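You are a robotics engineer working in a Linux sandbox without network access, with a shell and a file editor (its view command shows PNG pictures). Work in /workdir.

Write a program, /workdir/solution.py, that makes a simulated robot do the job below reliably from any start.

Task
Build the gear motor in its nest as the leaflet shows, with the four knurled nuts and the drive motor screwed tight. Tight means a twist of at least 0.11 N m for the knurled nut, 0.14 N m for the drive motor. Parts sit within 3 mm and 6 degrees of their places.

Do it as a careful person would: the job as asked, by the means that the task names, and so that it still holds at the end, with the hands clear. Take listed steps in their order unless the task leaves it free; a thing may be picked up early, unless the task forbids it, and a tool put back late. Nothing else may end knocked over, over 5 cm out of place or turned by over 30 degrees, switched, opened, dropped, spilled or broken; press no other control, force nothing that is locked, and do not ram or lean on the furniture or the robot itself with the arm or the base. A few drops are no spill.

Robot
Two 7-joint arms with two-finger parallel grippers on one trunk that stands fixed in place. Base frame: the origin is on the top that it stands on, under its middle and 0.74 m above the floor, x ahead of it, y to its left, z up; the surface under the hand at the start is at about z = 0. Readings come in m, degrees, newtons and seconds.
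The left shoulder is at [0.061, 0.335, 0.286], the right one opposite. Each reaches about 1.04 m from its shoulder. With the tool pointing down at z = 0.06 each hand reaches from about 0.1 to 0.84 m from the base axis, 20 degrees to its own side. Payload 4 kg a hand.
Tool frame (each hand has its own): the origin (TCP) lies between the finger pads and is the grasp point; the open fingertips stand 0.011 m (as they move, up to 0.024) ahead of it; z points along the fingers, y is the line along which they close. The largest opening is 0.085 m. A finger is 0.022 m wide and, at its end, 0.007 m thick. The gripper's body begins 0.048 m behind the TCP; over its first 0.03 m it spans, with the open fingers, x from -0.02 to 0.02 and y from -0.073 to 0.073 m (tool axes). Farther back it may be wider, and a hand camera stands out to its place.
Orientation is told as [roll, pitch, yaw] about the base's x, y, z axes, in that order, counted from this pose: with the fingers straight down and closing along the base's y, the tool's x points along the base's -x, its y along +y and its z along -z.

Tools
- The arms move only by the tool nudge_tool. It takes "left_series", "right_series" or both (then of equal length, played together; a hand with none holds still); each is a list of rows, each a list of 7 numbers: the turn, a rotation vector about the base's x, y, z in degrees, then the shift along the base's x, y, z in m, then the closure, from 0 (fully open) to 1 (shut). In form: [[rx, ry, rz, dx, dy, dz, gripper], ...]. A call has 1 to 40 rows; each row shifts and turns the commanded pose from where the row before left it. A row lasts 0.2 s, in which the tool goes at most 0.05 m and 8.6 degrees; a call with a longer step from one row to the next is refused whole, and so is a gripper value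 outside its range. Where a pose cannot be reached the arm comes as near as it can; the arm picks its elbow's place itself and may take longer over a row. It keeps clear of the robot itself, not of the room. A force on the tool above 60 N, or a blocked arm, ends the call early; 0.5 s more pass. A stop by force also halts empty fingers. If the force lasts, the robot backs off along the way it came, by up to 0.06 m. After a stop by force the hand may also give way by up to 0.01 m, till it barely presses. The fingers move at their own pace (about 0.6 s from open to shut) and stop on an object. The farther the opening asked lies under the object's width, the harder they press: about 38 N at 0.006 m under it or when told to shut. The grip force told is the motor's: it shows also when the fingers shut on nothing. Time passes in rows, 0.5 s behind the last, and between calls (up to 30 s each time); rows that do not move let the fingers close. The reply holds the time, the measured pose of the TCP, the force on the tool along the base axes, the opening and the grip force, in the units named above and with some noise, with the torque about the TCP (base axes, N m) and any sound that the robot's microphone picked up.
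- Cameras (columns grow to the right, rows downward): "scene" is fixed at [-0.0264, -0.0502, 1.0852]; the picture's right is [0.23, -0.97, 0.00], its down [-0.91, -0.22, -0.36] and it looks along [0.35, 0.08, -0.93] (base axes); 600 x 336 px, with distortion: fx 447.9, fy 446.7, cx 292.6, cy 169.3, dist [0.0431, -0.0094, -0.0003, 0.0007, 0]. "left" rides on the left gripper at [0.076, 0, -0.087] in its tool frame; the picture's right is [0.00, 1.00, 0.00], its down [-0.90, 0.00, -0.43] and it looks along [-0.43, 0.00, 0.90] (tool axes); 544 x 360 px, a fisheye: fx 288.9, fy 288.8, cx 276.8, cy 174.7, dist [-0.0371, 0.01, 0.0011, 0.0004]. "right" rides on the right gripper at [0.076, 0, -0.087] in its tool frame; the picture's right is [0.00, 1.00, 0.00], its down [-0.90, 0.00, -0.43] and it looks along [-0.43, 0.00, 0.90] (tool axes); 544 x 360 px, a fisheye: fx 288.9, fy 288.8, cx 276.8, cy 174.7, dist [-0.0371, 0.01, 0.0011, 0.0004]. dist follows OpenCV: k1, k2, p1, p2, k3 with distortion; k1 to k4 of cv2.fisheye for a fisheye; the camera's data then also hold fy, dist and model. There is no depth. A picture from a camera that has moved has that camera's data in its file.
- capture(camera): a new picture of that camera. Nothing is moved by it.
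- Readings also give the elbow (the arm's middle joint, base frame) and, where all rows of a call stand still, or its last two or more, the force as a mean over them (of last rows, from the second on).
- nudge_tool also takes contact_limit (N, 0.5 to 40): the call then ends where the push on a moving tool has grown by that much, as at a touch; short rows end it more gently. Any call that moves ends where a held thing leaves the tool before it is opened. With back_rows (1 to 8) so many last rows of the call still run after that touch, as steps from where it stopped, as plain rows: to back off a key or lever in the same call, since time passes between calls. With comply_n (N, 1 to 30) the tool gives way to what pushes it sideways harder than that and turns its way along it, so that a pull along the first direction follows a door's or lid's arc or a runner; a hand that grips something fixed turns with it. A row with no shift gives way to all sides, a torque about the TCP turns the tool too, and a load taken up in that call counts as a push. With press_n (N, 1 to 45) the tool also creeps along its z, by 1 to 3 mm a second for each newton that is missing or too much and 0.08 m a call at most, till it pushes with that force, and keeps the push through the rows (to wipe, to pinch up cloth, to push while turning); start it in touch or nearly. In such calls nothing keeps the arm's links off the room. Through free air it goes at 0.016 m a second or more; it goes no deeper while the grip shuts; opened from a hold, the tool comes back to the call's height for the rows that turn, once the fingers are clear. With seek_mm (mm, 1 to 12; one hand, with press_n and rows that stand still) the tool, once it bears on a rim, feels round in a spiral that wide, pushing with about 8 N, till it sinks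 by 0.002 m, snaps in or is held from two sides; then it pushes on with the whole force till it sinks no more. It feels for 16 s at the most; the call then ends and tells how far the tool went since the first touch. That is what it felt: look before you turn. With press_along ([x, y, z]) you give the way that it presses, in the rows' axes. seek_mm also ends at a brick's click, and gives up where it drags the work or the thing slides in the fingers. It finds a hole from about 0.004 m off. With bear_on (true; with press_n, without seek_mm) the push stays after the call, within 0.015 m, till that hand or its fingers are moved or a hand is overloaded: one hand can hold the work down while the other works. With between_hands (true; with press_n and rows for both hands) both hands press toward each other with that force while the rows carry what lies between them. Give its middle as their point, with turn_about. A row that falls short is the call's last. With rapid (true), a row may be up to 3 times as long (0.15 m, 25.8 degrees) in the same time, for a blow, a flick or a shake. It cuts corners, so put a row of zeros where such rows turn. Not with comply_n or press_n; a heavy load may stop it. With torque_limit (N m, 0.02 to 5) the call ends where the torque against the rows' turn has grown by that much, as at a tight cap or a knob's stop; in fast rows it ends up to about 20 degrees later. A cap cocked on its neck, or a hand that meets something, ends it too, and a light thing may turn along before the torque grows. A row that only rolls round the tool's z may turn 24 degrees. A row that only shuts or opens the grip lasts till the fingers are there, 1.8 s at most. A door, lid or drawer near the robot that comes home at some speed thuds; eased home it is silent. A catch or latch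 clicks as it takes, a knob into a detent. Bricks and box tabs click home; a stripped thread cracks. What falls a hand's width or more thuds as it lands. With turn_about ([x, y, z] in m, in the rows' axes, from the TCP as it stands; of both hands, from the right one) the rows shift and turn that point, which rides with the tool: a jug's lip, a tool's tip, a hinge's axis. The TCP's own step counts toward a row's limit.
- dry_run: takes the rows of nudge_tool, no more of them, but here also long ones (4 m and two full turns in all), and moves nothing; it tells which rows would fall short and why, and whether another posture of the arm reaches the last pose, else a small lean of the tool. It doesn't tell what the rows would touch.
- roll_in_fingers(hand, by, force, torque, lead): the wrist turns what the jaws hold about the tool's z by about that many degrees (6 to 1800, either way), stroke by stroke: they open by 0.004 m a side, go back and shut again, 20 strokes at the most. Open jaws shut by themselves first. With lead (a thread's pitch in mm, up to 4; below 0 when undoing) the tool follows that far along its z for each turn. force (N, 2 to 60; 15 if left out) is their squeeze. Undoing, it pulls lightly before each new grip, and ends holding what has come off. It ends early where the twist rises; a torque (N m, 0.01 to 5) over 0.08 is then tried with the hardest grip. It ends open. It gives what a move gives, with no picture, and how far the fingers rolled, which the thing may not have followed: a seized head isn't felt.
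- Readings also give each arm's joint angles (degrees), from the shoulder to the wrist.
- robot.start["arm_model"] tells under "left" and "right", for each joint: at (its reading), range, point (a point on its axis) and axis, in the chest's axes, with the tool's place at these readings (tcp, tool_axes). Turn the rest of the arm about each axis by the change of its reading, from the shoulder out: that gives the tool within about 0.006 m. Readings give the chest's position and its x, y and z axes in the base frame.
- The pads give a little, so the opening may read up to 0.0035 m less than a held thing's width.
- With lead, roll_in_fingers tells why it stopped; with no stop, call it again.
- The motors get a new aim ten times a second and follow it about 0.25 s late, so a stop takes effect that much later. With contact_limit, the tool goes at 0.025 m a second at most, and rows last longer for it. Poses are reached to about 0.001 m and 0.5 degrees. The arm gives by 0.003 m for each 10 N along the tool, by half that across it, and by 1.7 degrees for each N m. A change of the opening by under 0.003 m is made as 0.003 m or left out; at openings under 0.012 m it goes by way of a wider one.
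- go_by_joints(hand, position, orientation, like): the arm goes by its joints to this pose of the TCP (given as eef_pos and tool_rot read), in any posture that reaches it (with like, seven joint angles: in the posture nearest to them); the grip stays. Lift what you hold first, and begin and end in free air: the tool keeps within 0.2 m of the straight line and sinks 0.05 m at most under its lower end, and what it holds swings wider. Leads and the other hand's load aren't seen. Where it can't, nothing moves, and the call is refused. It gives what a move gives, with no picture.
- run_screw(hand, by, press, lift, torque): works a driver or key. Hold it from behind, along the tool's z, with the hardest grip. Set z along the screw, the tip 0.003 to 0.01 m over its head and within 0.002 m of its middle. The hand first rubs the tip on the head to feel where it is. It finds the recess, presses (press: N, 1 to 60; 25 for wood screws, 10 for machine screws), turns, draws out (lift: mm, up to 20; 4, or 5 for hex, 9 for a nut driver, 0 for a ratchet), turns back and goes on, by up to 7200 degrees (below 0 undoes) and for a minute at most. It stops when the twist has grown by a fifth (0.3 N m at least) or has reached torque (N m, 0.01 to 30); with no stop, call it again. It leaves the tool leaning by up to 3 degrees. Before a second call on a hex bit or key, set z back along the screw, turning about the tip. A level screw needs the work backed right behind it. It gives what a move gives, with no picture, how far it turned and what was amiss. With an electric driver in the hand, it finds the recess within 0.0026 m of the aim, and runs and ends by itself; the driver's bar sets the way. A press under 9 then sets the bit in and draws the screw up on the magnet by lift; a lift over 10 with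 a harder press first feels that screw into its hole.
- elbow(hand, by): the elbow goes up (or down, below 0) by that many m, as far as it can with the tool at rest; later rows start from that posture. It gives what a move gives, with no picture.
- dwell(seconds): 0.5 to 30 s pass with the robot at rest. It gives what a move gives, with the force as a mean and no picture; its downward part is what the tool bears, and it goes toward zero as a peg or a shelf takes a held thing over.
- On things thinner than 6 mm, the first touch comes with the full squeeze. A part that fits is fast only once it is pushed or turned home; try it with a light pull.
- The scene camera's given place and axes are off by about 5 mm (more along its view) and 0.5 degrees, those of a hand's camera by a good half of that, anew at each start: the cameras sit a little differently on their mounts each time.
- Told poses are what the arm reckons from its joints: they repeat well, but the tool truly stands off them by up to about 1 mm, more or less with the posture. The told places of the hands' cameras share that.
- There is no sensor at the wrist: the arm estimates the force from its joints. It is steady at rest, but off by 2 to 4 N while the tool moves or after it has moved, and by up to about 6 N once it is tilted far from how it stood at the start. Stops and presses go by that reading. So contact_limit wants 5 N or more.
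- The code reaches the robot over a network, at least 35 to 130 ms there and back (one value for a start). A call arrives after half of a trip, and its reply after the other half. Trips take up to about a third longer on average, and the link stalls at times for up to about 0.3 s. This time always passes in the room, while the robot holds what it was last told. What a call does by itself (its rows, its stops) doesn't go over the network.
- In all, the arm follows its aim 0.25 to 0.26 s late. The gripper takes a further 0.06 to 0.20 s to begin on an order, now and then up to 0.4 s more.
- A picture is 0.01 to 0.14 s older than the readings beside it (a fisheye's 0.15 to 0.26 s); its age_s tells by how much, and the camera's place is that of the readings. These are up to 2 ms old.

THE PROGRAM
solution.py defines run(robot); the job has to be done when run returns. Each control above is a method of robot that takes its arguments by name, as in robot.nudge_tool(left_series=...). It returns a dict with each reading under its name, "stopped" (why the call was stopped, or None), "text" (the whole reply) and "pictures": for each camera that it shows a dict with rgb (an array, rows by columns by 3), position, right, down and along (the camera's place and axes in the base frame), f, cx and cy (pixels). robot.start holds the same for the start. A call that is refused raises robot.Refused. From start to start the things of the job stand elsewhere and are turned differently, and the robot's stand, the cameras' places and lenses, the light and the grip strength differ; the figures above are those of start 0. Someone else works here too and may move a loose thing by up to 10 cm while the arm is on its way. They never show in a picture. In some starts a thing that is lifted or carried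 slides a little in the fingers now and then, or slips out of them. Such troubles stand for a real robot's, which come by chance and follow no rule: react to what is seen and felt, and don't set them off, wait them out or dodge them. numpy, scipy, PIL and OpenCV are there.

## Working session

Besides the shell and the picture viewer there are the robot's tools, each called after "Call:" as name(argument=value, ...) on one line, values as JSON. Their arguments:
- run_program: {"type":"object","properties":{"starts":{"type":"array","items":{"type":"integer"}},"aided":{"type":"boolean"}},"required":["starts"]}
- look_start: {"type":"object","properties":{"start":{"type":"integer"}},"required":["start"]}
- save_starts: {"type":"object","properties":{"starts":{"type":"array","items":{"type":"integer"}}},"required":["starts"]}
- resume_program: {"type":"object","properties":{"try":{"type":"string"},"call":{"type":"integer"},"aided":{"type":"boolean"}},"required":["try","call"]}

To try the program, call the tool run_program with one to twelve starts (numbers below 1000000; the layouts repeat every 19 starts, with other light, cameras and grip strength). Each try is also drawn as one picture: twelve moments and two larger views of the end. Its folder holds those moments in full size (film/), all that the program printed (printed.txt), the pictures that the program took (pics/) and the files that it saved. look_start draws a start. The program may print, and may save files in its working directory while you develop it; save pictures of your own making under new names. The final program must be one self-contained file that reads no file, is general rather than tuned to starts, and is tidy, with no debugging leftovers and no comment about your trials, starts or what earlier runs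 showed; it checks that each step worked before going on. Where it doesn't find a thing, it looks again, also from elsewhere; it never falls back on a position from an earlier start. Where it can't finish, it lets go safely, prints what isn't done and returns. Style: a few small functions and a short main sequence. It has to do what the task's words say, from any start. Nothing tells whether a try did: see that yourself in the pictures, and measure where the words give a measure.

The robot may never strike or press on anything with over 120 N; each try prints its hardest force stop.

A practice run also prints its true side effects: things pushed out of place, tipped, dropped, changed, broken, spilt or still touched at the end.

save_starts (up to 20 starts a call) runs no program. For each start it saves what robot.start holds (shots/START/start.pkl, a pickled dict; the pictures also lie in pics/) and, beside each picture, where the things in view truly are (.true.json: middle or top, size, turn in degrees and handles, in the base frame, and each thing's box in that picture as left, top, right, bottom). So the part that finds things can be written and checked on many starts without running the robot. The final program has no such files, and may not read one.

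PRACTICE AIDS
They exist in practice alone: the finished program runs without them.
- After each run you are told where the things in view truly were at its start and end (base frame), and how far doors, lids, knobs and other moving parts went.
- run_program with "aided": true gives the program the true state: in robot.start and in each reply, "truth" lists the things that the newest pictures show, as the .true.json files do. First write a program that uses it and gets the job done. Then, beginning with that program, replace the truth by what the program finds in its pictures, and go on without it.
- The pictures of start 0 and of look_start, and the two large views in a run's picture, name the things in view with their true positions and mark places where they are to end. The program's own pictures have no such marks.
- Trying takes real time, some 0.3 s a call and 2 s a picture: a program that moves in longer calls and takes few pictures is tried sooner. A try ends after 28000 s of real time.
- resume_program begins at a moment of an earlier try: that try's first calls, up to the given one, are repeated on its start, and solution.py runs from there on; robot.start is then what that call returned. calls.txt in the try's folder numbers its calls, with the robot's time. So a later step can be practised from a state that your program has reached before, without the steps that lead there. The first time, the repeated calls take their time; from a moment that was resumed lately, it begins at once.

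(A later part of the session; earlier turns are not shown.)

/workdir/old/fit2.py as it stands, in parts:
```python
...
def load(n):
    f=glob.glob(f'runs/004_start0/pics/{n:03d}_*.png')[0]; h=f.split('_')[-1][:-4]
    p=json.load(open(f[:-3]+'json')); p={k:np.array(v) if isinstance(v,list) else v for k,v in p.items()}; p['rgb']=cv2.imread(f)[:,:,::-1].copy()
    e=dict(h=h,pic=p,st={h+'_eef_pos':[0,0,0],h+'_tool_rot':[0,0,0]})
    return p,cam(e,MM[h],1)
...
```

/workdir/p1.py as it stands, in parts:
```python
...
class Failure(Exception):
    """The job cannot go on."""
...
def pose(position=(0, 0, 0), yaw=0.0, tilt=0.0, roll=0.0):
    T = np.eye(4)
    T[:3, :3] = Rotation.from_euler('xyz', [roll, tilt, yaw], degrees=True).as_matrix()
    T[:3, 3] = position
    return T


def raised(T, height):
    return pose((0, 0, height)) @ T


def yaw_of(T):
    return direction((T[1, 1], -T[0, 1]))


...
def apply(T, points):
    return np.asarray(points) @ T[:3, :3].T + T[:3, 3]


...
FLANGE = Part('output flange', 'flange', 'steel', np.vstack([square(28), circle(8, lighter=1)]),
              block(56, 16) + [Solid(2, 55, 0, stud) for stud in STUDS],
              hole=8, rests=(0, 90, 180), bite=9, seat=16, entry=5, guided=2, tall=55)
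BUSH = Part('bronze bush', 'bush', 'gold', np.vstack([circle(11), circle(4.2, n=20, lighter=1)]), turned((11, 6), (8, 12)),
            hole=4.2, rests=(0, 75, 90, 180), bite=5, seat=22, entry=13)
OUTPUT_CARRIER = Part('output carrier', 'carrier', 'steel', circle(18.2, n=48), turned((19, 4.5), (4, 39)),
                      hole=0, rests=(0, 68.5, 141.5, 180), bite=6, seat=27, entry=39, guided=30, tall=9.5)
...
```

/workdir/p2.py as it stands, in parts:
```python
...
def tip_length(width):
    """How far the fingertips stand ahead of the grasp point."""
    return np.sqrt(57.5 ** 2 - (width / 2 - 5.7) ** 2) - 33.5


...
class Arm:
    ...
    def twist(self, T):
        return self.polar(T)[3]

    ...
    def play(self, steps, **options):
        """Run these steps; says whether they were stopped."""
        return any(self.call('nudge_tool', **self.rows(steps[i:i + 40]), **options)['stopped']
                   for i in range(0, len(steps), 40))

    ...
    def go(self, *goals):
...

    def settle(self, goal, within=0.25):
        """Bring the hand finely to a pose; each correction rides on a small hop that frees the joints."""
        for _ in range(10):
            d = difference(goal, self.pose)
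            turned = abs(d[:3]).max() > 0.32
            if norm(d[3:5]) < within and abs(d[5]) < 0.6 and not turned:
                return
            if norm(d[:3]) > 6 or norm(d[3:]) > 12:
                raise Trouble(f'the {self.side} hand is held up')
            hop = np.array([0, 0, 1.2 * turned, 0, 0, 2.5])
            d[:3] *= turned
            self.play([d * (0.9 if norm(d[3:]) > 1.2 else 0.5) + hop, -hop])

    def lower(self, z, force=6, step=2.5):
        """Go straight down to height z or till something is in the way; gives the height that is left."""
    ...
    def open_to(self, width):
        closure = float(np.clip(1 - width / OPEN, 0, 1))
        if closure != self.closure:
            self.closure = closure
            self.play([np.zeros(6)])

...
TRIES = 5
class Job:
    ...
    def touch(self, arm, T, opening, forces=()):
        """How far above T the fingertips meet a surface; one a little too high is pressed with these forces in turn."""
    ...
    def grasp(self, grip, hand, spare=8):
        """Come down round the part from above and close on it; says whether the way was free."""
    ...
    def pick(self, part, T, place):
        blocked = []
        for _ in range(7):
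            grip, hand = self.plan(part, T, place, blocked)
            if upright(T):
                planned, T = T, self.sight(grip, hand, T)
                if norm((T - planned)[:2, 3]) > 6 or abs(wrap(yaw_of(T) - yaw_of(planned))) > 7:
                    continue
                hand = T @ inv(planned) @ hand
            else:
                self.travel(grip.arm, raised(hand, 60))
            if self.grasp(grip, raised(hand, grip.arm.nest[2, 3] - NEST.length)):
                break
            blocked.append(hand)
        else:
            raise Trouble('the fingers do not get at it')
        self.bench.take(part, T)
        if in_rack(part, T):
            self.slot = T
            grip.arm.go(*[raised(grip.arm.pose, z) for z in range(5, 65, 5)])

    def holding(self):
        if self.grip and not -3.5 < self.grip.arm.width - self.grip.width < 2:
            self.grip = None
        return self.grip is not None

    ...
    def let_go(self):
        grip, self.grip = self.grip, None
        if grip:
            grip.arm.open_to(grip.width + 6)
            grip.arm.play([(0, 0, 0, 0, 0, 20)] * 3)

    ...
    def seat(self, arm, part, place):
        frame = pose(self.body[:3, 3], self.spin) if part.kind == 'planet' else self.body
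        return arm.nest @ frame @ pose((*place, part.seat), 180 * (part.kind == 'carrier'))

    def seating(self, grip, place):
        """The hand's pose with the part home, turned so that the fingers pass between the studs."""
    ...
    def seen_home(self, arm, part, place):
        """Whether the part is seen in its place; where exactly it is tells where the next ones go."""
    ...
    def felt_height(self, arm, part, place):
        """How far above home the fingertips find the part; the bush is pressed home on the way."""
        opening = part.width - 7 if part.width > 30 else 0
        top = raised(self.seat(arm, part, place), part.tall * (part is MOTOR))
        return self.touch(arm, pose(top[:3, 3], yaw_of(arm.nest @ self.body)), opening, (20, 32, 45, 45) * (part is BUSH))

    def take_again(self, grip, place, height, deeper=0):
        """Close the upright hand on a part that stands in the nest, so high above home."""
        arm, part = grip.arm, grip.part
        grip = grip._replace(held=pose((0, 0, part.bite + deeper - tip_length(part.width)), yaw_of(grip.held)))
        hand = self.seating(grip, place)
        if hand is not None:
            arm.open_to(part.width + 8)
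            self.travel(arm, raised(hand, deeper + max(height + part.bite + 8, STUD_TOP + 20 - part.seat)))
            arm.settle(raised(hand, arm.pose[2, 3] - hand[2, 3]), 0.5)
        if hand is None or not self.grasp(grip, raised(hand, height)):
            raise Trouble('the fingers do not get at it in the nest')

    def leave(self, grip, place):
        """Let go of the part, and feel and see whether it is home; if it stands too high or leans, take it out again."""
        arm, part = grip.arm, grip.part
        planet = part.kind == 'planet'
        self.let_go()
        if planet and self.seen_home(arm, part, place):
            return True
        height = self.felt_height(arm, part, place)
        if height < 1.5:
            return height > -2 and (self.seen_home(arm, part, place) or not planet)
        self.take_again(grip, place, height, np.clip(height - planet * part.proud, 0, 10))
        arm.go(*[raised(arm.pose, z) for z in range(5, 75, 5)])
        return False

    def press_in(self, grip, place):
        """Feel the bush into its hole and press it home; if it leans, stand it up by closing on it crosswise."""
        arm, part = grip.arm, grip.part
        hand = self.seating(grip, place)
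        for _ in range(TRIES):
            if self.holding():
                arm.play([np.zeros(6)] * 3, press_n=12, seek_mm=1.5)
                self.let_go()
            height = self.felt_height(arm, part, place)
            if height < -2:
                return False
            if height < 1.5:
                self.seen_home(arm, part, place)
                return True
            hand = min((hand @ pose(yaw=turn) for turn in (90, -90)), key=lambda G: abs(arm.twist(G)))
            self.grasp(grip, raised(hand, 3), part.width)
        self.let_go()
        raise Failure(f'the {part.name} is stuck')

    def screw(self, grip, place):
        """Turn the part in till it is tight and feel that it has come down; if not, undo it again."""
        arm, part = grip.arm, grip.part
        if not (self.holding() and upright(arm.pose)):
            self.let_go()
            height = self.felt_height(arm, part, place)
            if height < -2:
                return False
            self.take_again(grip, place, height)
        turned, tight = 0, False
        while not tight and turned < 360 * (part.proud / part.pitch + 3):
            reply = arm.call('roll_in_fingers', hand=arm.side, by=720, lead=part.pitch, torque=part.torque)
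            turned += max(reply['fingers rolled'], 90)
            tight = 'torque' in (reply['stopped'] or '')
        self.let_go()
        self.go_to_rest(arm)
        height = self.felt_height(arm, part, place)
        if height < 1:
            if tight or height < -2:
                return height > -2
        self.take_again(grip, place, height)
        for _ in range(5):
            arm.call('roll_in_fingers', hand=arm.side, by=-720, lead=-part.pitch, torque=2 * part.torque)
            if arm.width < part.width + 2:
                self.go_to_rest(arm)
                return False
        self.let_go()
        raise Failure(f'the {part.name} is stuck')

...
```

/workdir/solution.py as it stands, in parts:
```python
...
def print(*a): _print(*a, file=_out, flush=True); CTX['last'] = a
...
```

```bash
cd /workdir && ls runs/028_start16 | head; awk '{print}' runs/028_start16/calls.txt | grep -n -E "" | sed -n 1,3p; grep -E " 4[5-9][0-9]\.[0-9]" runs/028_start16/calls.txt | cut -c1-230; for r in runs/025_start* runs/028_start*; do echo -n "$r: "; awk '/== output carrier/{f=1} /in place: output carrier/{f=0} f&&/touch|lower insert/{printf "%s %s %s| ", $2, ($2=="touch"?$3:$5), ""}' $r/log.txt; echo; done
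```

```text
calls.txt
film
film.png
log.pkl
log.txt
pics
printed.txt
solution.py
1:1 1.3 s nudge_tool
2:2 9.5 s go_by_joints
3:3 10.3 s nudge_tool
266 451.1 s nudge_tool
267 452.3 s nudge_tool
268 453.3 s nudge_tool
269 454.3 s nudge_tool
270 456.7 s nudge_tool
271 457.8 s dwell
272 457.9 s capture
273 460.9 s nudge_tool
274 461.9 s nudge_tool
275 463.0 s nudge_tool
276 464.0 s nudge_tool
277 467.9 s nudge_tool
278 469.5 s nudge_tool
279 470.7 s nudge_tool
280 471.9 s nudge_tool
281 473.1 s nudge_tool
282 474.1 s nudge_tool
283 476.7 s nudge_tool
284 479.0 s nudge_tool
285 480.4 s nudge_tool
286 481.8 s nudge_tool
287 482.8 s nudge_tool
288 484.0 s nudge_tool
289 484.8 s nudge_tool
290 487.9 s nudge_tool
291 488.9 s nudge_tool
292 489.9 s nudge_tool
293 490.9 s nudge_tool
294 492.1 s nudge_tool
295 493.1 s nudge_tool
296 494.1 s nudge_tool
297 495.3 s nudge_tool
298 498.7 s nudge_tool
299 498.9 s dry_run
runs/025_start1: lower 1.80 | touch 0.88 | 
runs/025_start10: lower 2.50 | touch 1.14 | 
runs/025_start13: lower 1.40 | touch 0.67 | 
runs/025_start14: lower 1.80 | touch 1.08 | 
runs/025_start17: lower 1.70 | touch 0.77 | 
runs/025_start18: lower 1.90 | touch 0.97 | 
runs/025_start3: lower 2.30 | touch 1.18 | 
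runs/025_start4: 
runs/025_start5: lower 1.50 | touch 0.75 | 
runs/025_start6: lower 1.80 | touch 0.66 | 
runs/025_start7: 
runs/025_start8: lower 1.60 | touch 0.66 | 
runs/028_start0: lower 1.40 | touch 0.88 | 
runs/028_start11: lower 1.50 | touch 0.97 | 
runs/028_start12: lower 1.50 | touch 0.86 | 
runs/028_start14: lower 1.60 | touch 0.98 | 
runs/028_start15: lower 1.50 | touch 0.97 | 
runs/028_start16: lower 1.80 | touch 4.72 | touch -5.25 | lower 42.30 | lower 42.00 | lower 41.90 | lower 4.80 | touch 4.38 | touch -5.26 | lower 42.20 | lower 41.90 | lower 42.20 | lower 41.80 | lower 42.00 | lower 41.80 | lower 41.70 | lower 41.90 | lower 42.00 | lower 41.70 | lower 41.60 | lower 42.00 | lower 41.50 | lower 41.80 | lower 41.60 | lower 35.20 | lower 1.50 | touch 1.50 | 
runs/028_start2: lower 2.20 | touch 0.78 | 
runs/028_start4: lower 0.10 | touch 0.67 | 
runs/028_start5: lower 1.70 | touch 1.05 | 
runs/028_start7: lower 1.50 | touch 0.87 | 
runs/028_start8: 
runs/028_start9: lower 1.30 | touch 0.68 | 
```

```bash
cd /workdir && cp p1.py old/p1_v28.py && cp p2.py old/p2_v28.py && cat build.sh && python - <<'E'
import pickle,numpy as np
L=pickle.load(open('runs/028_start16/log.pkl','rb'))
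m=L['maps'][-1]
src=open('p1.py').read()+open('p2.py').read()+f'''
np.set_printoptions(suppress=True, precision=2, linewidth=220)
def run(robot):
    job = Job(robot)
    nests, mounts = {[n.tolist() for n in m['nests']]}, {[n.tolist() for n in m['mounts']]}
    for a, n, m in zip(job.arms, nests, mounts): a.nest, a.mount = np.array(n), np.array(m)
    job.nest = job.arms[0].nest; arm = job.arms[1]; job.busy = arm; job.body = pose((0.32, -0.34, 0), 0.4)
    def tell(tag):
        r = robot.capture(camera='right')
        T = inv(arm.nest) @ arm.pose
        print(tag, T[:3, 3], yaw_of(T), arm.width, arm.readings['right_ft_force'])
        for t in r.get('truth') or []:
            c = apply(inv(arm.nest), np.array(t['centre']) * 1000)
            if norm(c[:2]) < 40: print('    ', t['name'][:14].ljust(14), c, 'z', np.array(t['foot_top_z']) * 1000 - arm.nest[2, 3], 'yaw', t.get('yaw'), 'tilt', t['tilt'])
    tell('in')
    arm.open_to(44); tell('open')
    arm.play([(0, 0, 0, 0, 0, 20)] * 3); tell('up')
    top = job.seat(arm, OUTPUT_CARRIER, (0, 0))
    for opening, dz in ((31, 0), (18, 9.5)):
        T = pose(top[:3, 3] + (0, 0, dz), yaw_of(arm.nest @ job.body))
        hand = min((T @ pose((0, 0, tip_length(opening)), yaw) for yaw in range(0, 360, 90)), key=lambda G: abs(arm.twist(G)))
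        arm.open_to(opening)
        arm.go(raised(hand, 90), raised(hand, 60))
        arm.settle(raised(hand, 60), 0.4)
        arm.lower(hand[2, 3] + 14, 10, 5)
        arm.lower(hand[2, 3] - 5, 5, 2)
        print('height', arm.pose[2, 3] - tip_length(arm.width) - T[2, 3]); tell('touch')
        arm.play([(0, 0, 0, 0, 0, 20)] * 4); tell('up')
'''
open('solution.py','w').write(src)
E
```

```text
#!/bin/sh
cat p1.py p2.py > solution.py
if [ "$1" != final ]; then cat devtail.py >> solution.py; echo "STOP_AFTER = ${1:-99}" >> solution.py; fi
python -m py_compile solution.py
```

Call:
resume_program(try="028_start16", call=277, aided=true)

```text
start 16: the program ran to its end; ended at 495 s after 25 calls; force stops 0; side effects: none; picture: runs/029_start16/film.png
truly, at the start (base frame, m): output flange middle [0.35, 0.113, 0.036], turned -152.0 degrees; bronze bush middle [0.307, 0.509, 0.009], turned -109.0 degrees; output carrier middle [0.115, 0.122, 0.027], turned -97.0 degrees; black carrier middle [0.3, -0.065, 0.049], turned -92.0 degrees; brass planet gear middle [0.381, 0.304, 0.005], turned 6.0 degrees; brass planet gear middle [0.374, 0.179, 0.005], turned 12.0 degrees; brass planet gear middle [0.131, 0.355, 0.005], turned -165.0 degrees; white planet gear middle [0.291, 0.324, 0.005], turned -109.0 degrees; white planet gear middle [0.226, -0.274, 0.005], turned 79.0 degrees; white planet gear middle [0.1, -0.055, 0.005], turned -138.0 degrees; grey ring gear middle [0.404, 0.446, 0.012], turned 27.0 degrees; black ring gear middle [0.18, 0.054, 0.008], turned -6.0 degrees; motor plate middle [0.346, -0.263, 0.006], turned 179.0 degrees; knurled nut middle [0.351, -0.144, 0.007], turned 76.0 degrees; knurled nut middle [0.352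, 0.018, 0.007], turned -105.0 degrees; knurled nut middle [0.215, -0.221, 0.007], turned -158.0 degrees
truly, at the end (base frame, m): output flange middle [0.24, 0.15, 0.068], turned 0.0 degrees; bronze bush middle [0.24, 0.15, 0.045], turned 37.0 degrees; output carrier middle [0.24, 0.15, 0.043], turned -89.0 degrees; black carrier middle [0.3, -0.065, 0.049], turned -92.0 degrees; brass planet gear middle [0.381, 0.304, 0.005], turned 6.0 degrees; brass planet gear middle [0.374, 0.179, 0.005], turned 12.0 degrees; brass planet gear middle [0.131, 0.355, 0.005], turned -165.0 degrees; white planet gear middle [0.291, 0.324, 0.005], turned -109.0 degrees; white planet gear middle [0.226, -0.274, 0.005], turned 79.0 degrees; white planet gear middle [0.1, -0.055, 0.005], turned -138.0 degrees; grey ring gear middle [0.404, 0.446, 0.012], turned 27.0 degrees; black ring gear middle [0.18, 0.054, 0.008], turned -6.0 degrees; motor plate middle [0.346, -0.263, 0.006], turned 179.0 degrees; knurled nut middle [0.351, -0.144, 0.007], turned 76.0 degrees; knurled nut middle [0.352, 0.018, 0.007], turned -105.0 degrees; knurled nut middle [0.215, -0.221, 0.007], turned -158.0 degrees
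in [ 0.1  -0.49 44.54] -89.56505457256844 38.0 [0.4, 0.1, 4.8]
     output flange  [ 0.1   0.01 35.84] z [-0.16 70.84] yaw 0.0 tilt 0
     bronze bush    [ 0.1   0.01 12.84] z [ 3.84 21.84] yaw 37.0 tilt 0
     output carrier [ 0.1   0.01 10.84] z [-16.16  36.84] yaw -89.0 tilt 0
open [ 0.1  -0.49 44.44] -89.56522910877224 44.0 [1.4, 1.4, 0.8]
     output flange  [ 0.1   0.01 35.84] z [-0.16 70.84] yaw 0.0 tilt 0
     bronze bush    [ 0.1   0.01 12.84] z [ 3.84 21.84] yaw 37.0 tilt 0
     output carrier [ 0.1   0.01 10.84] z [-16.16  36.84] yaw -89.0 tilt 0
up [  0.3   -0.09 103.14] -89.56522910877224 44.0 [0.5, 0.0, 0.7]
     output flange  [ 0.1   0.01 35.84] z [-0.16 70.84] yaw 0.0 tilt 0
     bronze bush    [ 0.1   0.01 12.84] z [ 3.84 21.84] yaw 37.0 tilt 0
     output carrier [ 0.1   0.01 10.84] z [-16.16  36.84] yaw -89.0 tilt 0
height 0.8545364276365746
touch [ 0.5   0.01 51.04] -89.5647055054775 30.700000000000003 [0.2, 1.6, 0.5]
     output flange  [ 0.1   0.01 35.84] z [-0.16 70.84] yaw 0.0 tilt 0
     bronze bush    [ 0.1   0.01 12.84] z [ 3.84 21.84] yaw 37.0 tilt 0
     output carrier [ 0.1   0.01 10.84] z [-16.16  36.84] yaw -89.0 tilt 0
up [  0.5   -0.59 131.04] -89.6647055054775 30.700000000000003 [0.9, 2.8, 1.4]
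     output flange  [ 0.1   0.01 35.84] z [-0.16 70.84] yaw 0.0 tilt 0
     bronze bush    [ 0.1   0.01 12.84] z [ 3.84 21.84] yaw 37.0 tilt 0
     output carrier [ 0.1   0.01 10.84] z [-16.16  36.84] yaw -89.0 tilt 0
height 0.43376572590369733
touch [ 0.3  -0.59 60.84] -89.56400737235899 18.0 [-0.6, 0.6, 1.7]
     output flange  [ 0.1   0.01 35.84] z [-0.16 70.84] yaw 0.0 tilt 0
     bronze bush    [ 0.1   0.01 12.84] z [ 3.84 21.84] yaw 37.0 tilt 0
     output carrier [0.1  0.01 9.84] z [-16.16  36.84] yaw -89.0 tilt 0
up [  0.7   -0.49 141.04] -89.5641819021828 18.0 [2.5, 3.1, -0.3]
     output flange  [ 0.1   0.01 35.84] z [-0.16 70.84] yaw 0.0 tilt 0
     bronze bush    [ 0.1   0.01 12.84] z [ 3.84 21.84] yaw 37.0 tilt 0
     output carrier [ 0.1   0.01 10.84] z [-16.16  36.84] yaw -89.0 tilt 0
```

```bash
cd /workdir && python - <<'E'
s=open('p2.py').read()
old=s[s.index("        opening = part.width - 7 if part.width > 30 else 0"):s.index("    def take_again")]
new='''        opening = 18 if part.kind == 'carrier' else part.width - 7 if part.square else 0
        top = raised(self.seat(arm, part, place), part.tall * (part is not FLANGE))
        return self.touch(arm, pose(top[:3, 3], yaw_of(arm.nest @ self.body)), opening, (20, 32, 45, 45) * (part is BUSH))

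'''
s=s.replace(old,new)
old=s[s.index("    def press_in"):s.index("    def screw")]
new='''    def press_in(self, grip, place):
        """Feel the bush into its hole and press it home. If it leans, close on it crosswise; if it lies, take it out."""
        arm, part = grip.arm, grip.part
        hand = self.seating(grip, place)
        for attempt in range(TRIES):
            if self.holding():
                arm.play([np.zeros(6)] * 3, press_n=12, seek_mm=1.5)
                self.let_go()
            height = self.felt_height(arm, part, place)
            if height < -2:
                return False
            if height < 1.5:
                self.seen_home(arm, part, place)
                return True
            hand = min((hand @ pose(yaw=turn) for turn in (90, -90)), key=lambda G: abs(arm.twist(G)))
            either_way = grip._replace(width=(part.width + part.length) / 2 + 0.1, held=raised(grip.held, height - 3))
            if self.grasp(either_way, raised(hand, 3), part.width) and attempt and height > 9:
                arm.draw_up()
                return False
        self.let_go()
        raise Failure(f'the {part.name} is stuck')

'''
s=s.replace(old,new)
s=s.replace('''        if height < 1:
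            if tight or height < -2:
                return height > -2
''','''        if height < -2 or tight and height < 1:
            return height > -2
''')
s=s.replace("        arm.go(*[raised(arm.pose, z) for z in range(5, 75, 5)])\n","        arm.draw_up()\n")
s=s.replace("            grip.arm.go(*[raised(grip.arm.pose, z) for z in range(5, 65, 5)])\n","            grip.arm.draw_up()\n")
s=s.replace('''    def settle(self, goal, within=0.25):''','''    def draw_up(self):
        """Draw a part slowly and straight out of the nest or the rack."""
        self.go(*[raised(self.pose, z) for z in range(5, 75, 5)])

    def settle(self, goal, within=0.25):''')
open('p2.py','w').write(s)
E
diff old/p2_v28.py p2.py; grep -n "touch" runs/025_start1/log.txt
```

```text
139a140,143
>     def draw_up(self):
>         """Draw a part slowly and straight out of the nest or the rack."""
>         self.go(*[raised(self.pose, z) for z in range(5, 75, 5)])
> 
524c528
<             grip.arm.go(*[raised(grip.arm.pose, z) for z in range(5, 65, 5)])
---
>             grip.arm.draw_up()
660,661c664,665
<         opening = part.width - 7 if part.width > 30 else 0
<         top = raised(self.seat(arm, part, place), part.tall * (part is MOTOR))
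---
>         opening = 18 if part.kind == 'carrier' else part.width - 7 if part.square else 0
>         top = raised(self.seat(arm, part, place), part.tall * (part is not FLANGE))
687c691
<         arm.go(*[raised(arm.pose, z) for z in range(5, 75, 5)])
---
>         arm.draw_up()
691c695
<         """Feel the bush into its hole and press it home; if it leans, stand it up by closing on it crosswise."""
---
>         """Feel the bush into its hole and press it home. If it leans, close on it crosswise; if it lies, take it out."""
694c698
<         for _ in range(TRIES):
---
>         for attempt in range(TRIES):
705c709,712
<             self.grasp(grip, raised(hand, 3), part.width)
---
>             either_way = grip._replace(width=(part.width + part.length) / 2 + 0.1, held=raised(grip.held, height - 3))
>             if self.grasp(either_way, raised(hand, 3), part.width) and attempt and height > 9:
>                 arm.draw_up()
>                 return False
726,728c733,734
<         if height < 1:
<             if tight or height < -2:
<                 return height > -2
---
>         if height < -2 or tight and height < 1:
>             return height > -2
2:  140    touch 0.26
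6:  189    touch 0.55
29:  311    touch -0.25
41:  373    press 14 1.5 [-1.86  1.4  45.35] y178.2 t0.7 [ 0.2 -4.3  5.3] ['the left tool went since the first touch: [-0.0014, 0.0011, -0.005]']
44:  392    touch -0.46
61:  464    touch 0.88
131:  864    touch -0.18
148:  927    touch 0.41
197: 1124    touch -0.25
215: 1236    touch -0.25
```

```bash
cd /workdir && python - <<'E'
s=open('p2.py').read()
s=s.replace("either_way = grip._replace(width=(part.width + part.length) / 2 + 0.1, held=raised(grip.held, height - 3))","either_way = grip._replace(width=part.width - 1.8, held=raised(grip.held, height - 3))")
open('p2.py','w').write(s)
E
./build.sh && tail -2 solution.py && df -h . | tail -1 && free -m
```

```text
        pickle.dump(LOG, open('log.pkl', 'wb')); say('end real %.0f' % (time.time() - CTX['t0']), 'MB', resource.getrusage(resource.RUSAGE_SELF).ru_maxrss // 1024); _print(*[str(x)[:90] for x in CTX.get('last', ())])
STOP_AFTER = 99
/dev/vda        252G  5.2G   76G   7% /
               total        used        free      shared  buff/cache   available
Mem:            3984         353        3645          13         221        3631
Swap:              0           0           0
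```

Call:
run_program(starts=[19,20,21,22,23,24,25,26,27,28,29,30], aided=false)

```text
start 19: the program ran to its end; ended at 2809 s after 1270 calls; force stops 0; side effects: none; picture: runs/030_start19/film.png
truly, at the start (base frame, m): output flange middle [0.24, 0.224, 0.036], turned -173.0 degrees; bronze bush middle [0.384, 0.192, 0.009], turned 31.0 degrees; output carrier middle [0.249, 0.065, 0.027], turned -43.0 degrees; black carrier middle [0.4, -0.215, 0.049], turned -92.0 degrees; brass planet gear middle [0.378, 0.245, 0.005], turned 144.0 degrees; brass planet gear middle [0.32, -0.141, 0.005], turned 169.0 degrees; brass planet gear middle [0.25, 0.136, 0.005], turned -12.0 degrees; white planet gear middle [0.38, 0.078, 0.005], turned -46.0 degrees; white planet gear middle [0.353, -0.272, 0.005], turned 84.0 degrees; white planet gear middle [0.188, -0.28, 0.005], turned -100.0 degrees; grey ring gear middle [0.305, 0.426, 0.012], turned -25.0 degrees; black ring gear middle [0.247, -0.348, 0.008], turned -36.0 degrees; motor plate middle [0.505, -0.27, 0.006], turned -43.0 degrees; knurled nut middle [0.36, -0.456, 0.007], turned -91.0 degrees; knurled nut middle [0.415, -0.09, 0.007], turned -4.0 degrees; knurled nut middle [0.182, -0.158, 0.007], turned -150.0 degrees
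truly, at the end (base frame, m): output flange middle [0.34, 0.0, 0.068], turned -89.0 degrees; black carrier middle [0.34, 0.001, 0.073], turned -85.0 degrees; white planet gear middle [0.345, 0.012, 0.081], turned 70.0 degrees; grey ring gear middle [0.34, 0.0, 0.06], turned -89.0 degrees; black ring gear middle [0.34, 0.0, 0.079], turned -180.0 degrees; motor plate middle [0.34, 0.0, 0.092], turned 1.0 degrees; knurled nut middle [0.362, 0.022, 0.103], turned 13.0 degrees; knurled nut middle [0.318, -0.023, 0.103], turned 7.0 degrees; knurled nut middle [0.318, 0.021, 0.103], turned -119.0 degrees; knurled nut middle [0.362, -0.022, 0.103], turned 8.0 degrees; drive motor middle [0.34, 0.0, 0.108], turned 7.0 degrees
in place: drive motor

start 20: the program ran to its end; ended at 2399 s after 1093 calls; force stops 0; side effects: none; picture: runs/030_start20/film.png
truly, at the start (base frame, m): output flange middle [0.127, 0.228, 0.036], turned 48.0 degrees; bronze bush middle [0.436, 0.238, 0.009], turned 100.0 degrees; output carrier middle [0.268, -0.117, 0.027], turned -65.0 degrees; black carrier middle [0.4, -0.015, 0.049], turned -92.0 degrees; brass planet gear middle [0.176, 0.297, 0.005], turned -60.0 degrees; brass planet gear middle [0.106, 0.428, 0.005], turned -172.0 degrees; brass planet gear middle [0.219, 0.152, 0.005], turned 30.0 degrees; white planet gear middle [0.274, 0.15, 0.005], turned 45.0 degrees; white planet gear middle [0.4, -0.156, 0.005], turned 89.0 degrees; white planet gear middle [0.313, 0.004, 0.005], turned -141.0 degrees; grey ring gear middle [0.396, 0.316, 0.012], turned 25.0 degrees; black ring gear middle [0.51, -0.055, 0.008], turned -123.0 degrees; motor plate middle [0.028, -0.15, 0.006], turned 8.0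 degrees; knurled nut middle [0.255, 0.227, 0.007], turned 68.0 degrees; knurled nut middle [0.451, 0.168, 0.007], turned -119.0 degrees; knurled nut middle [0.331, -0.074, 0.007], turned -63.0 degrees
truly, at the end (base frame, m): output flange middle [0.34, 0.2, 0.068], turned 91.0 degrees; grey ring gear middle [0.341, 0.2, 0.06], turned 1.0 degrees; black ring gear middle [0.34, 0.2, 0.079], turned 0.0 degrees; motor plate middle [0.34, 0.2, 0.092], turned 91.0 degrees; knurled nut middle [0.317, 0.221, 0.103], turned -13.0 degrees; knurled nut middle [0.363, 0.179, 0.103], turned -101.0 degrees; knurled nut middle [0.361, 0.223, 0.103], turned 75.0 degrees; knurled nut middle [0.319, 0.177, 0.103], turned -112.0 degrees; drive motor middle [0.34, 0.2, 0.108], turned 17.0 degrees
in place: drive motor

start 21: the program ran to its end; ended at 2884 s after 1419 calls; force stops 0; side effects: none; picture: runs/030_start21/film.png
truly, at the start (base frame, m): output flange middle [0.443, 0.362, 0.036], turned -162.0 degrees; bronze bush middle [0.231, 0.4, 0.009], turned 116.0 degrees; output carrier middle [0.115, -0.157, 0.027], turned -15.0 degrees; black carrier middle [0.4, -0.115, 0.049], turned -92.0 degrees; brass planet gear middle [0.165, 0.162, 0.005], turned 28.0 degrees; brass planet gear middle [0.231, 0.103, 0.005], turned -94.0 degrees; brass planet gear middle [0.377, 0.379, 0.005], turned -59.0 degrees; white planet gear middle [0.223, 0.283, 0.005], turned 49.0 degrees; white planet gear middle [0.505, 0.062, 0.005], turned -41.0 degrees; white planet gear middle [0.217, -0.243, 0.005], turned 85.0 degrees; grey ring gear middle [0.466, 0.176, 0.012], turned -58.0 degrees; black ring gear middle [0.254, -0.116, 0.008], turned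 -170.0 degrees; motor plate middle [0.487, -0.123, 0.006], turned 86.0 degrees; knurled nut middle [0.361, -0.25, 0.007], turned 151.0 degrees; knurled nut middle [0.36, 0.004, 0.007], turned 50.0 degrees; knurled nut middle [0.279, -0.209, 0.007], turned -80.0 degrees
truly, at the end (base frame, m): output flange middle [0.34, 0.1, 0.068], turned -179.0 degrees; black carrier middle [0.341, 0.101, 0.073], turned -92.0 degrees; white planet gear middle [0.328, 0.102, 0.081], turned 129.0 degrees; grey ring gear middle [0.34, 0.101, 0.06], turned 91.0 degrees; black ring gear middle [0.34, 0.1, 0.079], turned -89.0 degrees; motor plate middle [0.34, 0.1, 0.092], turned -179.0 degrees; knurled nut middle [0.363, 0.079, 0.103], turned 178.0 degrees; knurled nut middle [0.317, 0.121, 0.103], turned 80.0 degrees; knurled nut middle [0.319, 0.077, 0.103], turned -109.0 degrees; knurled nut middle [0.361, 0.123, 0.103], turned 7.0 degrees; drive motor middle [0.34, 0.1, 0.108], turned 102.0 degrees
in place: drive motor

start 22: the program ran to its end; ended at 2479 s after 1065 calls; force stops 0; side effects: none; picture: runs/030_start22/film.png
truly, at the start (base frame, m): output flange middle [0.117, 0.23, 0.036], turned 84.0 degrees; bronze bush middle [0.518, 0.223, 0.009], turned -24.0 degrees; output carrier middle [0.236, 0.115, 0.027], turned -115.0 degrees; black carrier middle [0.4, -0.015, 0.049], turned -92.0 degrees; brass planet gear middle [0.186, 0.191, 0.005], turned 132.0 degrees; brass planet gear middle [0.281, 0.25, 0.005], turned 156.0 degrees; brass planet gear middle [0.202, 0.443, 0.005], turned 34.0 degrees; white planet gear middle [0.148, 0.022, 0.005], turned -85.0 degrees; white planet gear middle [0.348, 0.089, 0.005], turned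 -169.0 degrees; white planet gear middle [0.31, -0.008, 0.005], turned 66.0 degrees; grey ring gear middle [0.455, 0.32, 0.012], turned -86.0 degrees; black ring gear middle [0.274, -0.249, 0.008], turned 96.0 degrees; motor plate middle [0.356, -0.172, 0.006], turned -161.0 degrees; knurled nut middle [0.493, -0.186, 0.007], turned 164.0 degrees; knurled nut middle [0.068, -0.086, 0.007], turned -18.0 degrees; knurled nut middle [0.186, 0.1, 0.007], turned -80.0 degrees
truly, at the end (base frame, m): output flange middle [0.34, 0.2, 0.068], turned -89.0 degrees; grey ring gear middle [0.34, 0.2, 0.06], turned 1.0 degrees; black ring gear middle [0.34, 0.2, 0.079], turned 91.0 degrees; motor plate middle [0.34, 0.2, 0.092], turned -89.0 degrees; knurled nut middle [0.362, 0.222, 0.103], turned 92.0 degrees; knurled nut middle [0.363, 0.178, 0.103], turned -139.0 degrees; knurled nut middle [0.318, 0.221, 0.103], turned -24.0 degrees; knurled nut middle [0.319, 0.177, 0.103], turned -145.0 degrees; drive motor middle [0.34, 0.2, 0.108], turned 3.0 degrees
in place: drive motor

start 23: the program ran to its end; ended at 2427 s after 1060 calls; force stops 0; side effects: none; picture: runs/030_start23/film.png
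truly, at the start (base frame, m): output flange middle [0.359, 0.307, 0.036], turned -69.0 degrees; bronze bush middle [0.209, 0.176, 0.009], turned -21.0 degrees; output carrier middle [0.243, -0.257, 0.027], turned 23.0 degrees; black carrier middle [0.4, -0.215, 0.049], turned -92.0 degrees; brass planet gear middle [0.256, 0.018, 0.005], turned -43.0 degrees; brass planet gear middle [0.068, 0.25, 0.005], turned -158.0 degrees; brass planet gear middle [0.215, 0.405, 0.005], turned 118.0 degrees; white planet gear middle [0.228, -0.32, 0.005], turned 137.0 degrees; white planet gear middle [0.447, -0.262, 0.005], turned 66.0 degrees; white planet gear middle [0.352, -0.149, 0.005], turned -154.0 degrees; grey ring gear middle [0.357, 0.156, 0.012], turned -15.0 degrees; black ring gear middle [0.285, -0.102, 0.008], turned -79.0 degrees; motor plate middle [0.435, 0.002, 0.006], turned -107.0 degrees; knurled nut middle [0.131, -0.286, 0.007], turned -66.0 degrees; knurled nut middle [0.308, -0.289, 0.007], turned 72.0 degrees; knurled nut middle [0.54, -0.171, 0.007], turned 22.0 degrees
truly, at the end (base frame, m): output flange middle [0.34, 0.0, 0.068], turned -180.0 degrees; grey ring gear middle [0.341, 0.0, 0.06], turned 0.0 degrees; black ring gear middle [0.341, 0.0, 0.079], turned -90.0 degrees; motor plate middle [0.341, 0.001, 0.092], turned -180.0 degrees; knurled nut middle [0.318, 0.022, 0.103], turned -46.0 degrees; knurled nut middle [0.362, 0.022, 0.103], turned 43.0 degrees; knurled nut middle [0.318, -0.022, 0.103], turned -168.0 degrees; knurled nut middle [0.362, -0.022, 0.103], turned -19.0 degrees; drive motor middle [0.341, 0.001, 0.108], turned 0.0 degrees
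in place: drive motor

start 24: the program ran to its end; ended at 2630 s after 1241 calls; force stops 0; side effects: none; picture: runs/030_start24/film.png
truly, at the start (base frame, m): output flange middle [0.314, 0.298, 0.036], turned 86.0 degrees; bronze bush middle [0.326, 0.113, 0.009], turned 101.0 degrees; output carrier middle [0.209, -0.005, 0.027], turned 30.0 degrees; black carrier middle [0.4, -0.215, 0.049], turned -92.0 degrees; brass planet gear middle [0.433, 0.135, 0.005], turned 36.0 degrees; brass planet gear middle [0.345, 0.073, 0.005], turned 144.0 degrees; brass planet gear middle [0.193, 0.377, 0.005], turned -79.0 degrees; white planet gear middle [0.373, -0.071, 0.005], turned -3.0 degrees; white planet gear middle [0.213, -0.175, 0.005], turned 69.0 degrees; white planet gear middle [0.258, -0.079, 0.005], turned -136.0 degrees; grey ring gear middle [0.087, 0.154, 0.012], turned 134.0 degrees; black ring gear middle [0.206, -0.265, 0.008], turned -35.0 degrees; motor plate middle [0.125, -0.012, 0.006], turned -173.0 degrees; knurled nut middle [0.454, -0.335, 0.007], turned 90.0 degrees; knurled nut middle [0.362, -0.311, 0.007], turned 106.0 degrees; knurled nut middle [0.326, -0.186, 0.007], turned -140.0 degrees
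truly, at the end (base frame, m): output flange middle [0.34, 0.0, 0.068], turned 91.0 degrees; grey ring gear middle [0.34, 0.0, 0.06], turned 92.0 degrees; black ring gear middle [0.34, 0.001, 0.079], turned -180.0 degrees; motor plate middle [0.34, 0.0, 0.092], turned -180.0 degrees; knurled nut middle [0.318, -0.023, 0.103], turned -128.0 degrees; knurled nut middle [0.318, 0.021, 0.103], turned -39.0 degrees; knurled nut middle [0.362, 0.022, 0.103], turned -116.0 degrees; knurled nut middle [0.362, -0.022, 0.103], turned -52.0 degrees; drive motor middle [0.34, 0.0, 0.108], turned 3.0 degrees
in place: drive motor

start 25: the program ran to its end; ended at 2851 s after 1284 calls; force stops 0; side effects: none; picture: runs/030_start25/film.png
truly, at the start (base frame, m): output flange middle [0.156, 0.299, 0.036], turned 94.0 degrees; bronze bush middle [0.201, 0.412, 0.009], turned 66.0 degrees; output carrier middle [0.164, -0.08, 0.027], turned 60.0 degrees; black carrier middle [0.35, -0.165, 0.049], turned -92.0 degrees; brass planet gear middle [0.406, 0.224, 0.005], turned -38.0 degrees; brass planet gear middle [0.381, 0.098, 0.005], turned 49.0 degrees; brass planet gear middle [0.012, 0.075, 0.005], turned 5.0 degrees; white planet gear middle [0.233, -0.339, 0.005], turned -39.0 degrees; white planet gear middle [0.399, 0.161, 0.005], turned 33.0 degrees; white planet gear middle [0.435, -0.285, 0.005], turned -39.0 degrees; grey ring gear middle [0.248, 0.151, 0.012], turned -84.0 degrees; black ring gear middle [0.166, -0.436, 0.008], turned 32.0 degrees; motor plate middle [0.129, 0.058, 0.006], turned 78.0 degrees; knurled nut middle [0.442, -0.183, 0.007], turned 22.0 degrees; knurled nut middle [0.426, -0.112, 0.007], turned -110.0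 degrees; knurled nut middle [0.245, -0.229, 0.007], turned 128.0 degrees
truly, at the end (base frame, m): output flange middle [0.29, 0.05, 0.068], turned 91.0 degrees; black carrier middle [0.292, 0.05, 0.073], turned -87.0 degrees; white planet gear middle [0.278, 0.05, 0.081], turned 59.0 degrees; white planet gear middle [0.297, 0.062, 0.081], turned -3.0 degrees; grey ring gear middle [0.29, 0.051, 0.06], turned -88.0 degrees; black ring gear middle [0.29, 0.05, 0.079], turned 2.0 degrees; motor plate middle [0.29, 0.05, 0.092], turned 2.0 degrees; knurled nut middle [0.267, 0.071, 0.103], turned -34.0 degrees; knurled nut middle [0.269, 0.027, 0.103], turned 172.0 degrees; knurled nut middle [0.313, 0.029, 0.103], turned 123.0 degrees; knurled nut middle [0.311, 0.073, 0.103], turned -154.0 degrees; drive motor middle [0.29, 0.05, 0.108], turned 0.0 degrees
in place: drive motor

start 26: the program ran to its end; ended at 1379 s after 917 calls; force stops 0; side effects: none; picture: runs/030_start26/film.png
truly, at the start (base frame, m): output flange middle [0.301, 0.429, 0.036], turned -61.0 degrees; bronze bush middle [0.254, 0.241, 0.009], turned -171.0 degrees; output carrier middle [0.23, 0.078, 0.027], turned -12.0 degrees; black carrier middle [0.4, -0.115, 0.049], turned -92.0 degrees; brass planet gear middle [0.31, 0.173, 0.005], turned 73.0 degrees; brass planet gear middle [0.203, 0.232, 0.005], turned -81.0 degrees; brass planet gear middle [0.398, 0.193, 0.005], turned 47.0 degrees; white planet gear middle [0.056, -0.224, 0.005], turned -78.0 degrees; white planet gear middle [0.245, -0.426, 0.005], turned -102.0 degrees; white planet gear middle [0.47, -0.047, 0.005], turned -160.0 degrees; grey ring gear middle [0.25, 0.303, 0.012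], turned -78.0 degrees; black ring gear middle [0.303, -0.061, 0.008], turned -28.0 degrees; motor plate middle [0.147, 0.066, 0.006], turned -83.0 degrees; knurled nut middle [0.49, -0.279, 0.007], turned -43.0 degrees; knurled nut middle [0.271, -0.196, 0.007], turned -159.0 degrees; knurled nut middle [0.258, -0.249, 0.007], turned -37.0 degrees
truly, at the end (base frame, m): output flange middle [0.34, 0.1, 0.068], turned 0.0 degrees; black carrier middle [0.339, 0.101, 0.073], turned -83.0 degrees; white planet gear middle [-0.026, -0.231, 0.005], turned -65.0 degrees; white planet gear middle [0.327, 0.099, 0.081], turned -107.0 degrees; white planet gear middle [0.344, 0.112, 0.081], turned -81.0 degrees; grey ring gear middle [0.34, 0.101, 0.06], turned -90.0 degrees; black ring gear middle [0.303, -0.061, 0.008], turned -28.0 degrees; motor plate middle [0.147, 0.066, 0.006], turned -83.0 degrees; knurled nut middle [0.49, -0.279, 0.007], turned -43.0 degrees; knurled nut middle [0.271, -0.196, 0.007], turned -159.0 degrees; knurled nut middle [0.258, -0.249, 0.007], turned -37.0 degrees; knurled nut middle [0.28, -0.298, 0.007], turned -158.0 degrees; drive motor middle [0.4, -0.181, 0.056], turned 0.0 degrees
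Stopped: the white planet gear could not be put in. Not done: white planet gear, black ring gear, motor plate, knurled nut, knurled nut, knurled nut, kn

start 27: the program ran to its end; ended at 2438 s after 1115 calls; force stops 0; side effects: none; picture: runs/030_start27/film.png
truly, at the start (base frame, m): output flange middle [0.183, -0.248, 0.036], turned 105.0 degrees; bronze bush middle [0.409, -0.252, 0.009], turned 178.0 degrees; output carrier middle [0.768, -0.018, 0.027], turned -175.0 degrees; black carrier middle [0.665, 0.05, 0.049], turned -2.0 degrees; brass planet gear middle [0.356, -0.014, 0.005], turned 47.0 degrees; brass planet gear middle [0.299, 0.008, 0.005], turned -112.0 degrees; brass planet gear middle [0.345, -0.08, 0.005], turned 24.0 degrees; white planet gear middle [0.751, -0.082, 0.005], turned -106.0 degrees; white planet gear middle [0.546, 0.104, 0.005], turned -70.0 degrees; white planet gear middle [0.885, -0.124, 0.005], turned 146.0 degrees; grey ring gear middle [0.393, -0.137, 0.012], turned 9.0 degrees; black ring gear middle [0.509, -0.096, 0.008], turned 177.0 degrees; motor plate middle [0.671, -0.097, 0.006], turned -8.0 degrees; knurled nut middle [0.867, -0.217, 0.007], turned 39.0 degrees; knurled nut middle [0.651, 0.11, 0.007], turned -49.0 degrees; knurled nut middle [0.652, -0.199, 0.007], turned 83.0 degrees
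truly, at the end (base frame, m): output flange middle [0.45, -0.01, 0.068], turned 91.0 degrees; black carrier middle [0.451, -0.01, 0.073], turned -122.0 degrees; grey ring gear middle [0.45, -0.009, 0.06], turned 1.0 degrees; black ring gear middle [0.451, -0.01, 0.079], turned -89.0 degrees; motor plate middle [0.451, -0.01, 0.092], turned 1.0 degrees; knurled nut middle [0.427, 0.012, 0.103], turned 167.0 degrees; knurled nut middle [0.429, -0.032, 0.103], turned -63.0 degrees; knurled nut middle [0.473, -0.031, 0.103], turned 124.0 degrees; knurled nut middle [0.471, 0.013, 0.103], turned 152.0 degrees; drive motor middle [0.451, -0.01, 0.108], turned 108.0 degrees; gear motor leaflet middle [0.477, 0.262, 0.133], turned -6.0 degrees
in place: drive motor

start 28: the program ran to its end; ended at 2362 s after 1068 calls; force stops 0; side effects: none; picture: runs/030_start28/film.png
truly, at the start (base frame, m): output flange middle [0.361, 0.378, 0.036], turned -66.0 degrees; bronze bush middle [0.268, 0.415, 0.009], turned 78.0 degrees; output carrier middle [0.248, -0.305, 0.027], turned 3.0 degrees; black carrier middle [0.4, -0.115, 0.049], turned -92.0 degrees; brass planet gear middle [0.514, 0.295, 0.005], turned 116.0 degrees; brass planet gear middle [0.22, 0.232, 0.005], turned 53.0 degrees; brass planet gear middle [0.207, 0.342, 0.005], turned -74.0 degrees; white planet gear middle [0.373, -0.359, 0.005], turned -103.0 degrees; white planet gear middle [0.215, 0.132, 0.005], turned 125.0 degrees; white planet gear middle [0.526, 0.029, 0.005], turned 44.0 degrees; grey ring gear middle [0.489, 0.168, 0.012], turned 103.0 degrees; black ring gear middle [0.382, 0.239, 0.008], turned 37.0 degrees; motor plate middle [0.435, 0.054, 0.006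], turned -119.0 degrees; knurled nut middle [0.185, -0.101, 0.007], turned -125.0 degrees; knurled nut middle [0.458, -0.228, 0.007], turned -109.0 degrees; knurled nut middle [0.332, -0.113, 0.007], turned -34.0 degrees
truly, at the end (base frame, m): output flange middle [0.34, 0.1, 0.068], turned 1.0 degrees; grey ring gear middle [0.34, 0.1, 0.06], turned -180.0 degrees; black ring gear middle [0.341, 0.1, 0.079], turned 90.0 degrees; motor plate middle [0.34, 0.101, 0.092], turned 0.0 degrees; knurled nut middle [0.362, 0.122, 0.103], turned -163.0 degrees; knurled nut middle [0.319, 0.078, 0.103], turned -38.0 degrees; knurled nut middle [0.363, 0.079, 0.103], turned 14.0 degrees; knurled nut middle [0.318, 0.122, 0.103], turned -11.0 degrees; drive motor middle [0.34, 0.101, 0.108], turned -1.0 degrees
in place: drive motor

start 29: the program ran to its end; ended at 2740 s after 1267 calls; force stops 0; side effects: none; picture: runs/030_start29/film.png
truly, at the start (base frame, m): output flange middle [0.351, 0.262, 0.036], turned 103.0 degrees; bronze bush middle [0.16, 0.074, 0.009], turned 158.0 degrees; output carrier middle [0.38, -0.045, 0.035], turned -79.0 degrees; black carrier middle [0.4, -0.215, 0.049], turned -92.0 degrees; brass planet gear middle [0.084, 0.213, 0.005], turned 80.0 degrees; brass planet gear middle [0.567, 0.232, 0.005], turned -106.0 degrees; brass planet gear middle [0.233, 0.307, 0.005], turned -118.0 degrees; white planet gear middle [0.267, -0.202, 0.005], turned -10.0 degrees; white planet gear middle [0.368, -0.465, 0.005], turned -22.0 degrees; white planet gear middle [0.301, -0.151, 0.005], turned -37.0 degrees; grey ring gear middle [0.343, 0.169, 0.012], turned 9.0 degrees; black ring gear middle [0.268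, -0.405, 0.008], turned -98.0 degrees; motor plate middle [0.215, -0.126, 0.006], turned -143.0 degrees; knurled nut middle [0.356, -0.251, 0.007], turned 119.0 degrees; knurled nut middle [0.251, -0.241, 0.007], turned 151.0 degrees; knurled nut middle [0.196, -0.34, 0.007], turned 45.0 degrees
truly, at the end (base frame, m): output flange middle [0.34, 0.0, 0.068], turned 1.0 degrees; black carrier middle [0.34, 0.0, 0.073], turned -88.0 degrees; white planet gear middle [0.346, 0.011, 0.081], turned 61.0 degrees; grey ring gear middle [0.34, 0.0, 0.06], turned -89.0 degrees; black ring gear middle [0.341, 0.0, 0.079], turned 91.0 degrees; motor plate middle [0.34, -0.001, 0.092], turned -88.0 degrees; knurled nut middle [0.317, 0.021, 0.103], turned -53.0 degrees; knurled nut middle [0.319, -0.023, 0.103], turned -157.0 degrees; knurled nut middle [0.363, -0.021, 0.103], turned 63.0 degrees; knurled nut middle [0.361, 0.023, 0.103], turned 93.0 degrees; drive motor middle [0.34, -0.001, 0.108], turned -4.0 degrees
in place: drive motor

start 30: the program ran to its end; ended at 3380 s after 1591 calls; force stops 0; side effects: none; picture: runs/030_start30/film.png
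truly, at the start (base frame, m): output flange middle [0.136, -0.077, 0.036], turned -131.0 degrees; bronze bush middle [0.35, 0.203, 0.009], turned -95.0 degrees; output carrier middle [0.284, -0.327, 0.027], turned -25.0 degrees; black carrier middle [0.4, -0.165, 0.049], turned -92.0 degrees; brass planet gear middle [0.278, 0.278, 0.005], turned 14.0 degrees; brass planet gear middle [0.363, 0.38, 0.005], turned -135.0 degrees; brass planet gear middle [0.459, 0.3, 0.005], turned -37.0 degrees; white planet gear middle [0.19, 0.076, 0.005], turned 79.0 degrees; white planet gear middle [0.527, -0.151, 0.005], turned -16.0 degrees; white planet gear middle [0.201, -0.246, 0.005], turned 16.0 degrees; grey ring gear middle [0.156, 0.209, 0.012], turned -72.0 degrees; black ring gear middle [0.465, -0.041, 0.008], turned 101.0 degrees; motor plate middle [0.491, -0.318, 0.006], turned 167.0 degrees; knurled nut middle [0.331, -0.047, 0.007], turned 163.0 degrees; knurled nut middle [0.339, -0.242, 0.007], turned 111.0 degrees; knurled nut middle [0.103, -0.207, 0.007], turned -60.0 degrees
truly, at the end (base frame, m): output flange middle [0.34, 0.05, 0.068], turned 1.0 degrees; black carrier middle [0.34, 0.049, 0.073], turned -91.0 degrees; white planet gear middle [0.347, 0.06, 0.081], turned -18.0 degrees; white planet gear middle [0.346, 0.038, 0.081], turned 59.0 degrees; grey ring gear middle [0.34, 0.05, 0.06], turned -179.0 degrees; black ring gear middle [0.341, 0.049, 0.079], turned -89.0 degrees; motor plate middle [0.341, 0.05, 0.092], turned -89.0 degrees; knurled nut middle [0.319, 0.027, 0.103], turned 92.0 degrees; knurled nut middle [0.317, 0.071, 0.103], turned 161.0 degrees; knurled nut middle [0.363, 0.029, 0.103], turned -131.0 degrees; knurled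 nut middle [0.361, 0.073, 0.103], turned 101.0 degrees; drive motor middle [0.341, 0.05, 0.108], turned 110.0 degrees
in place: drive motor
```

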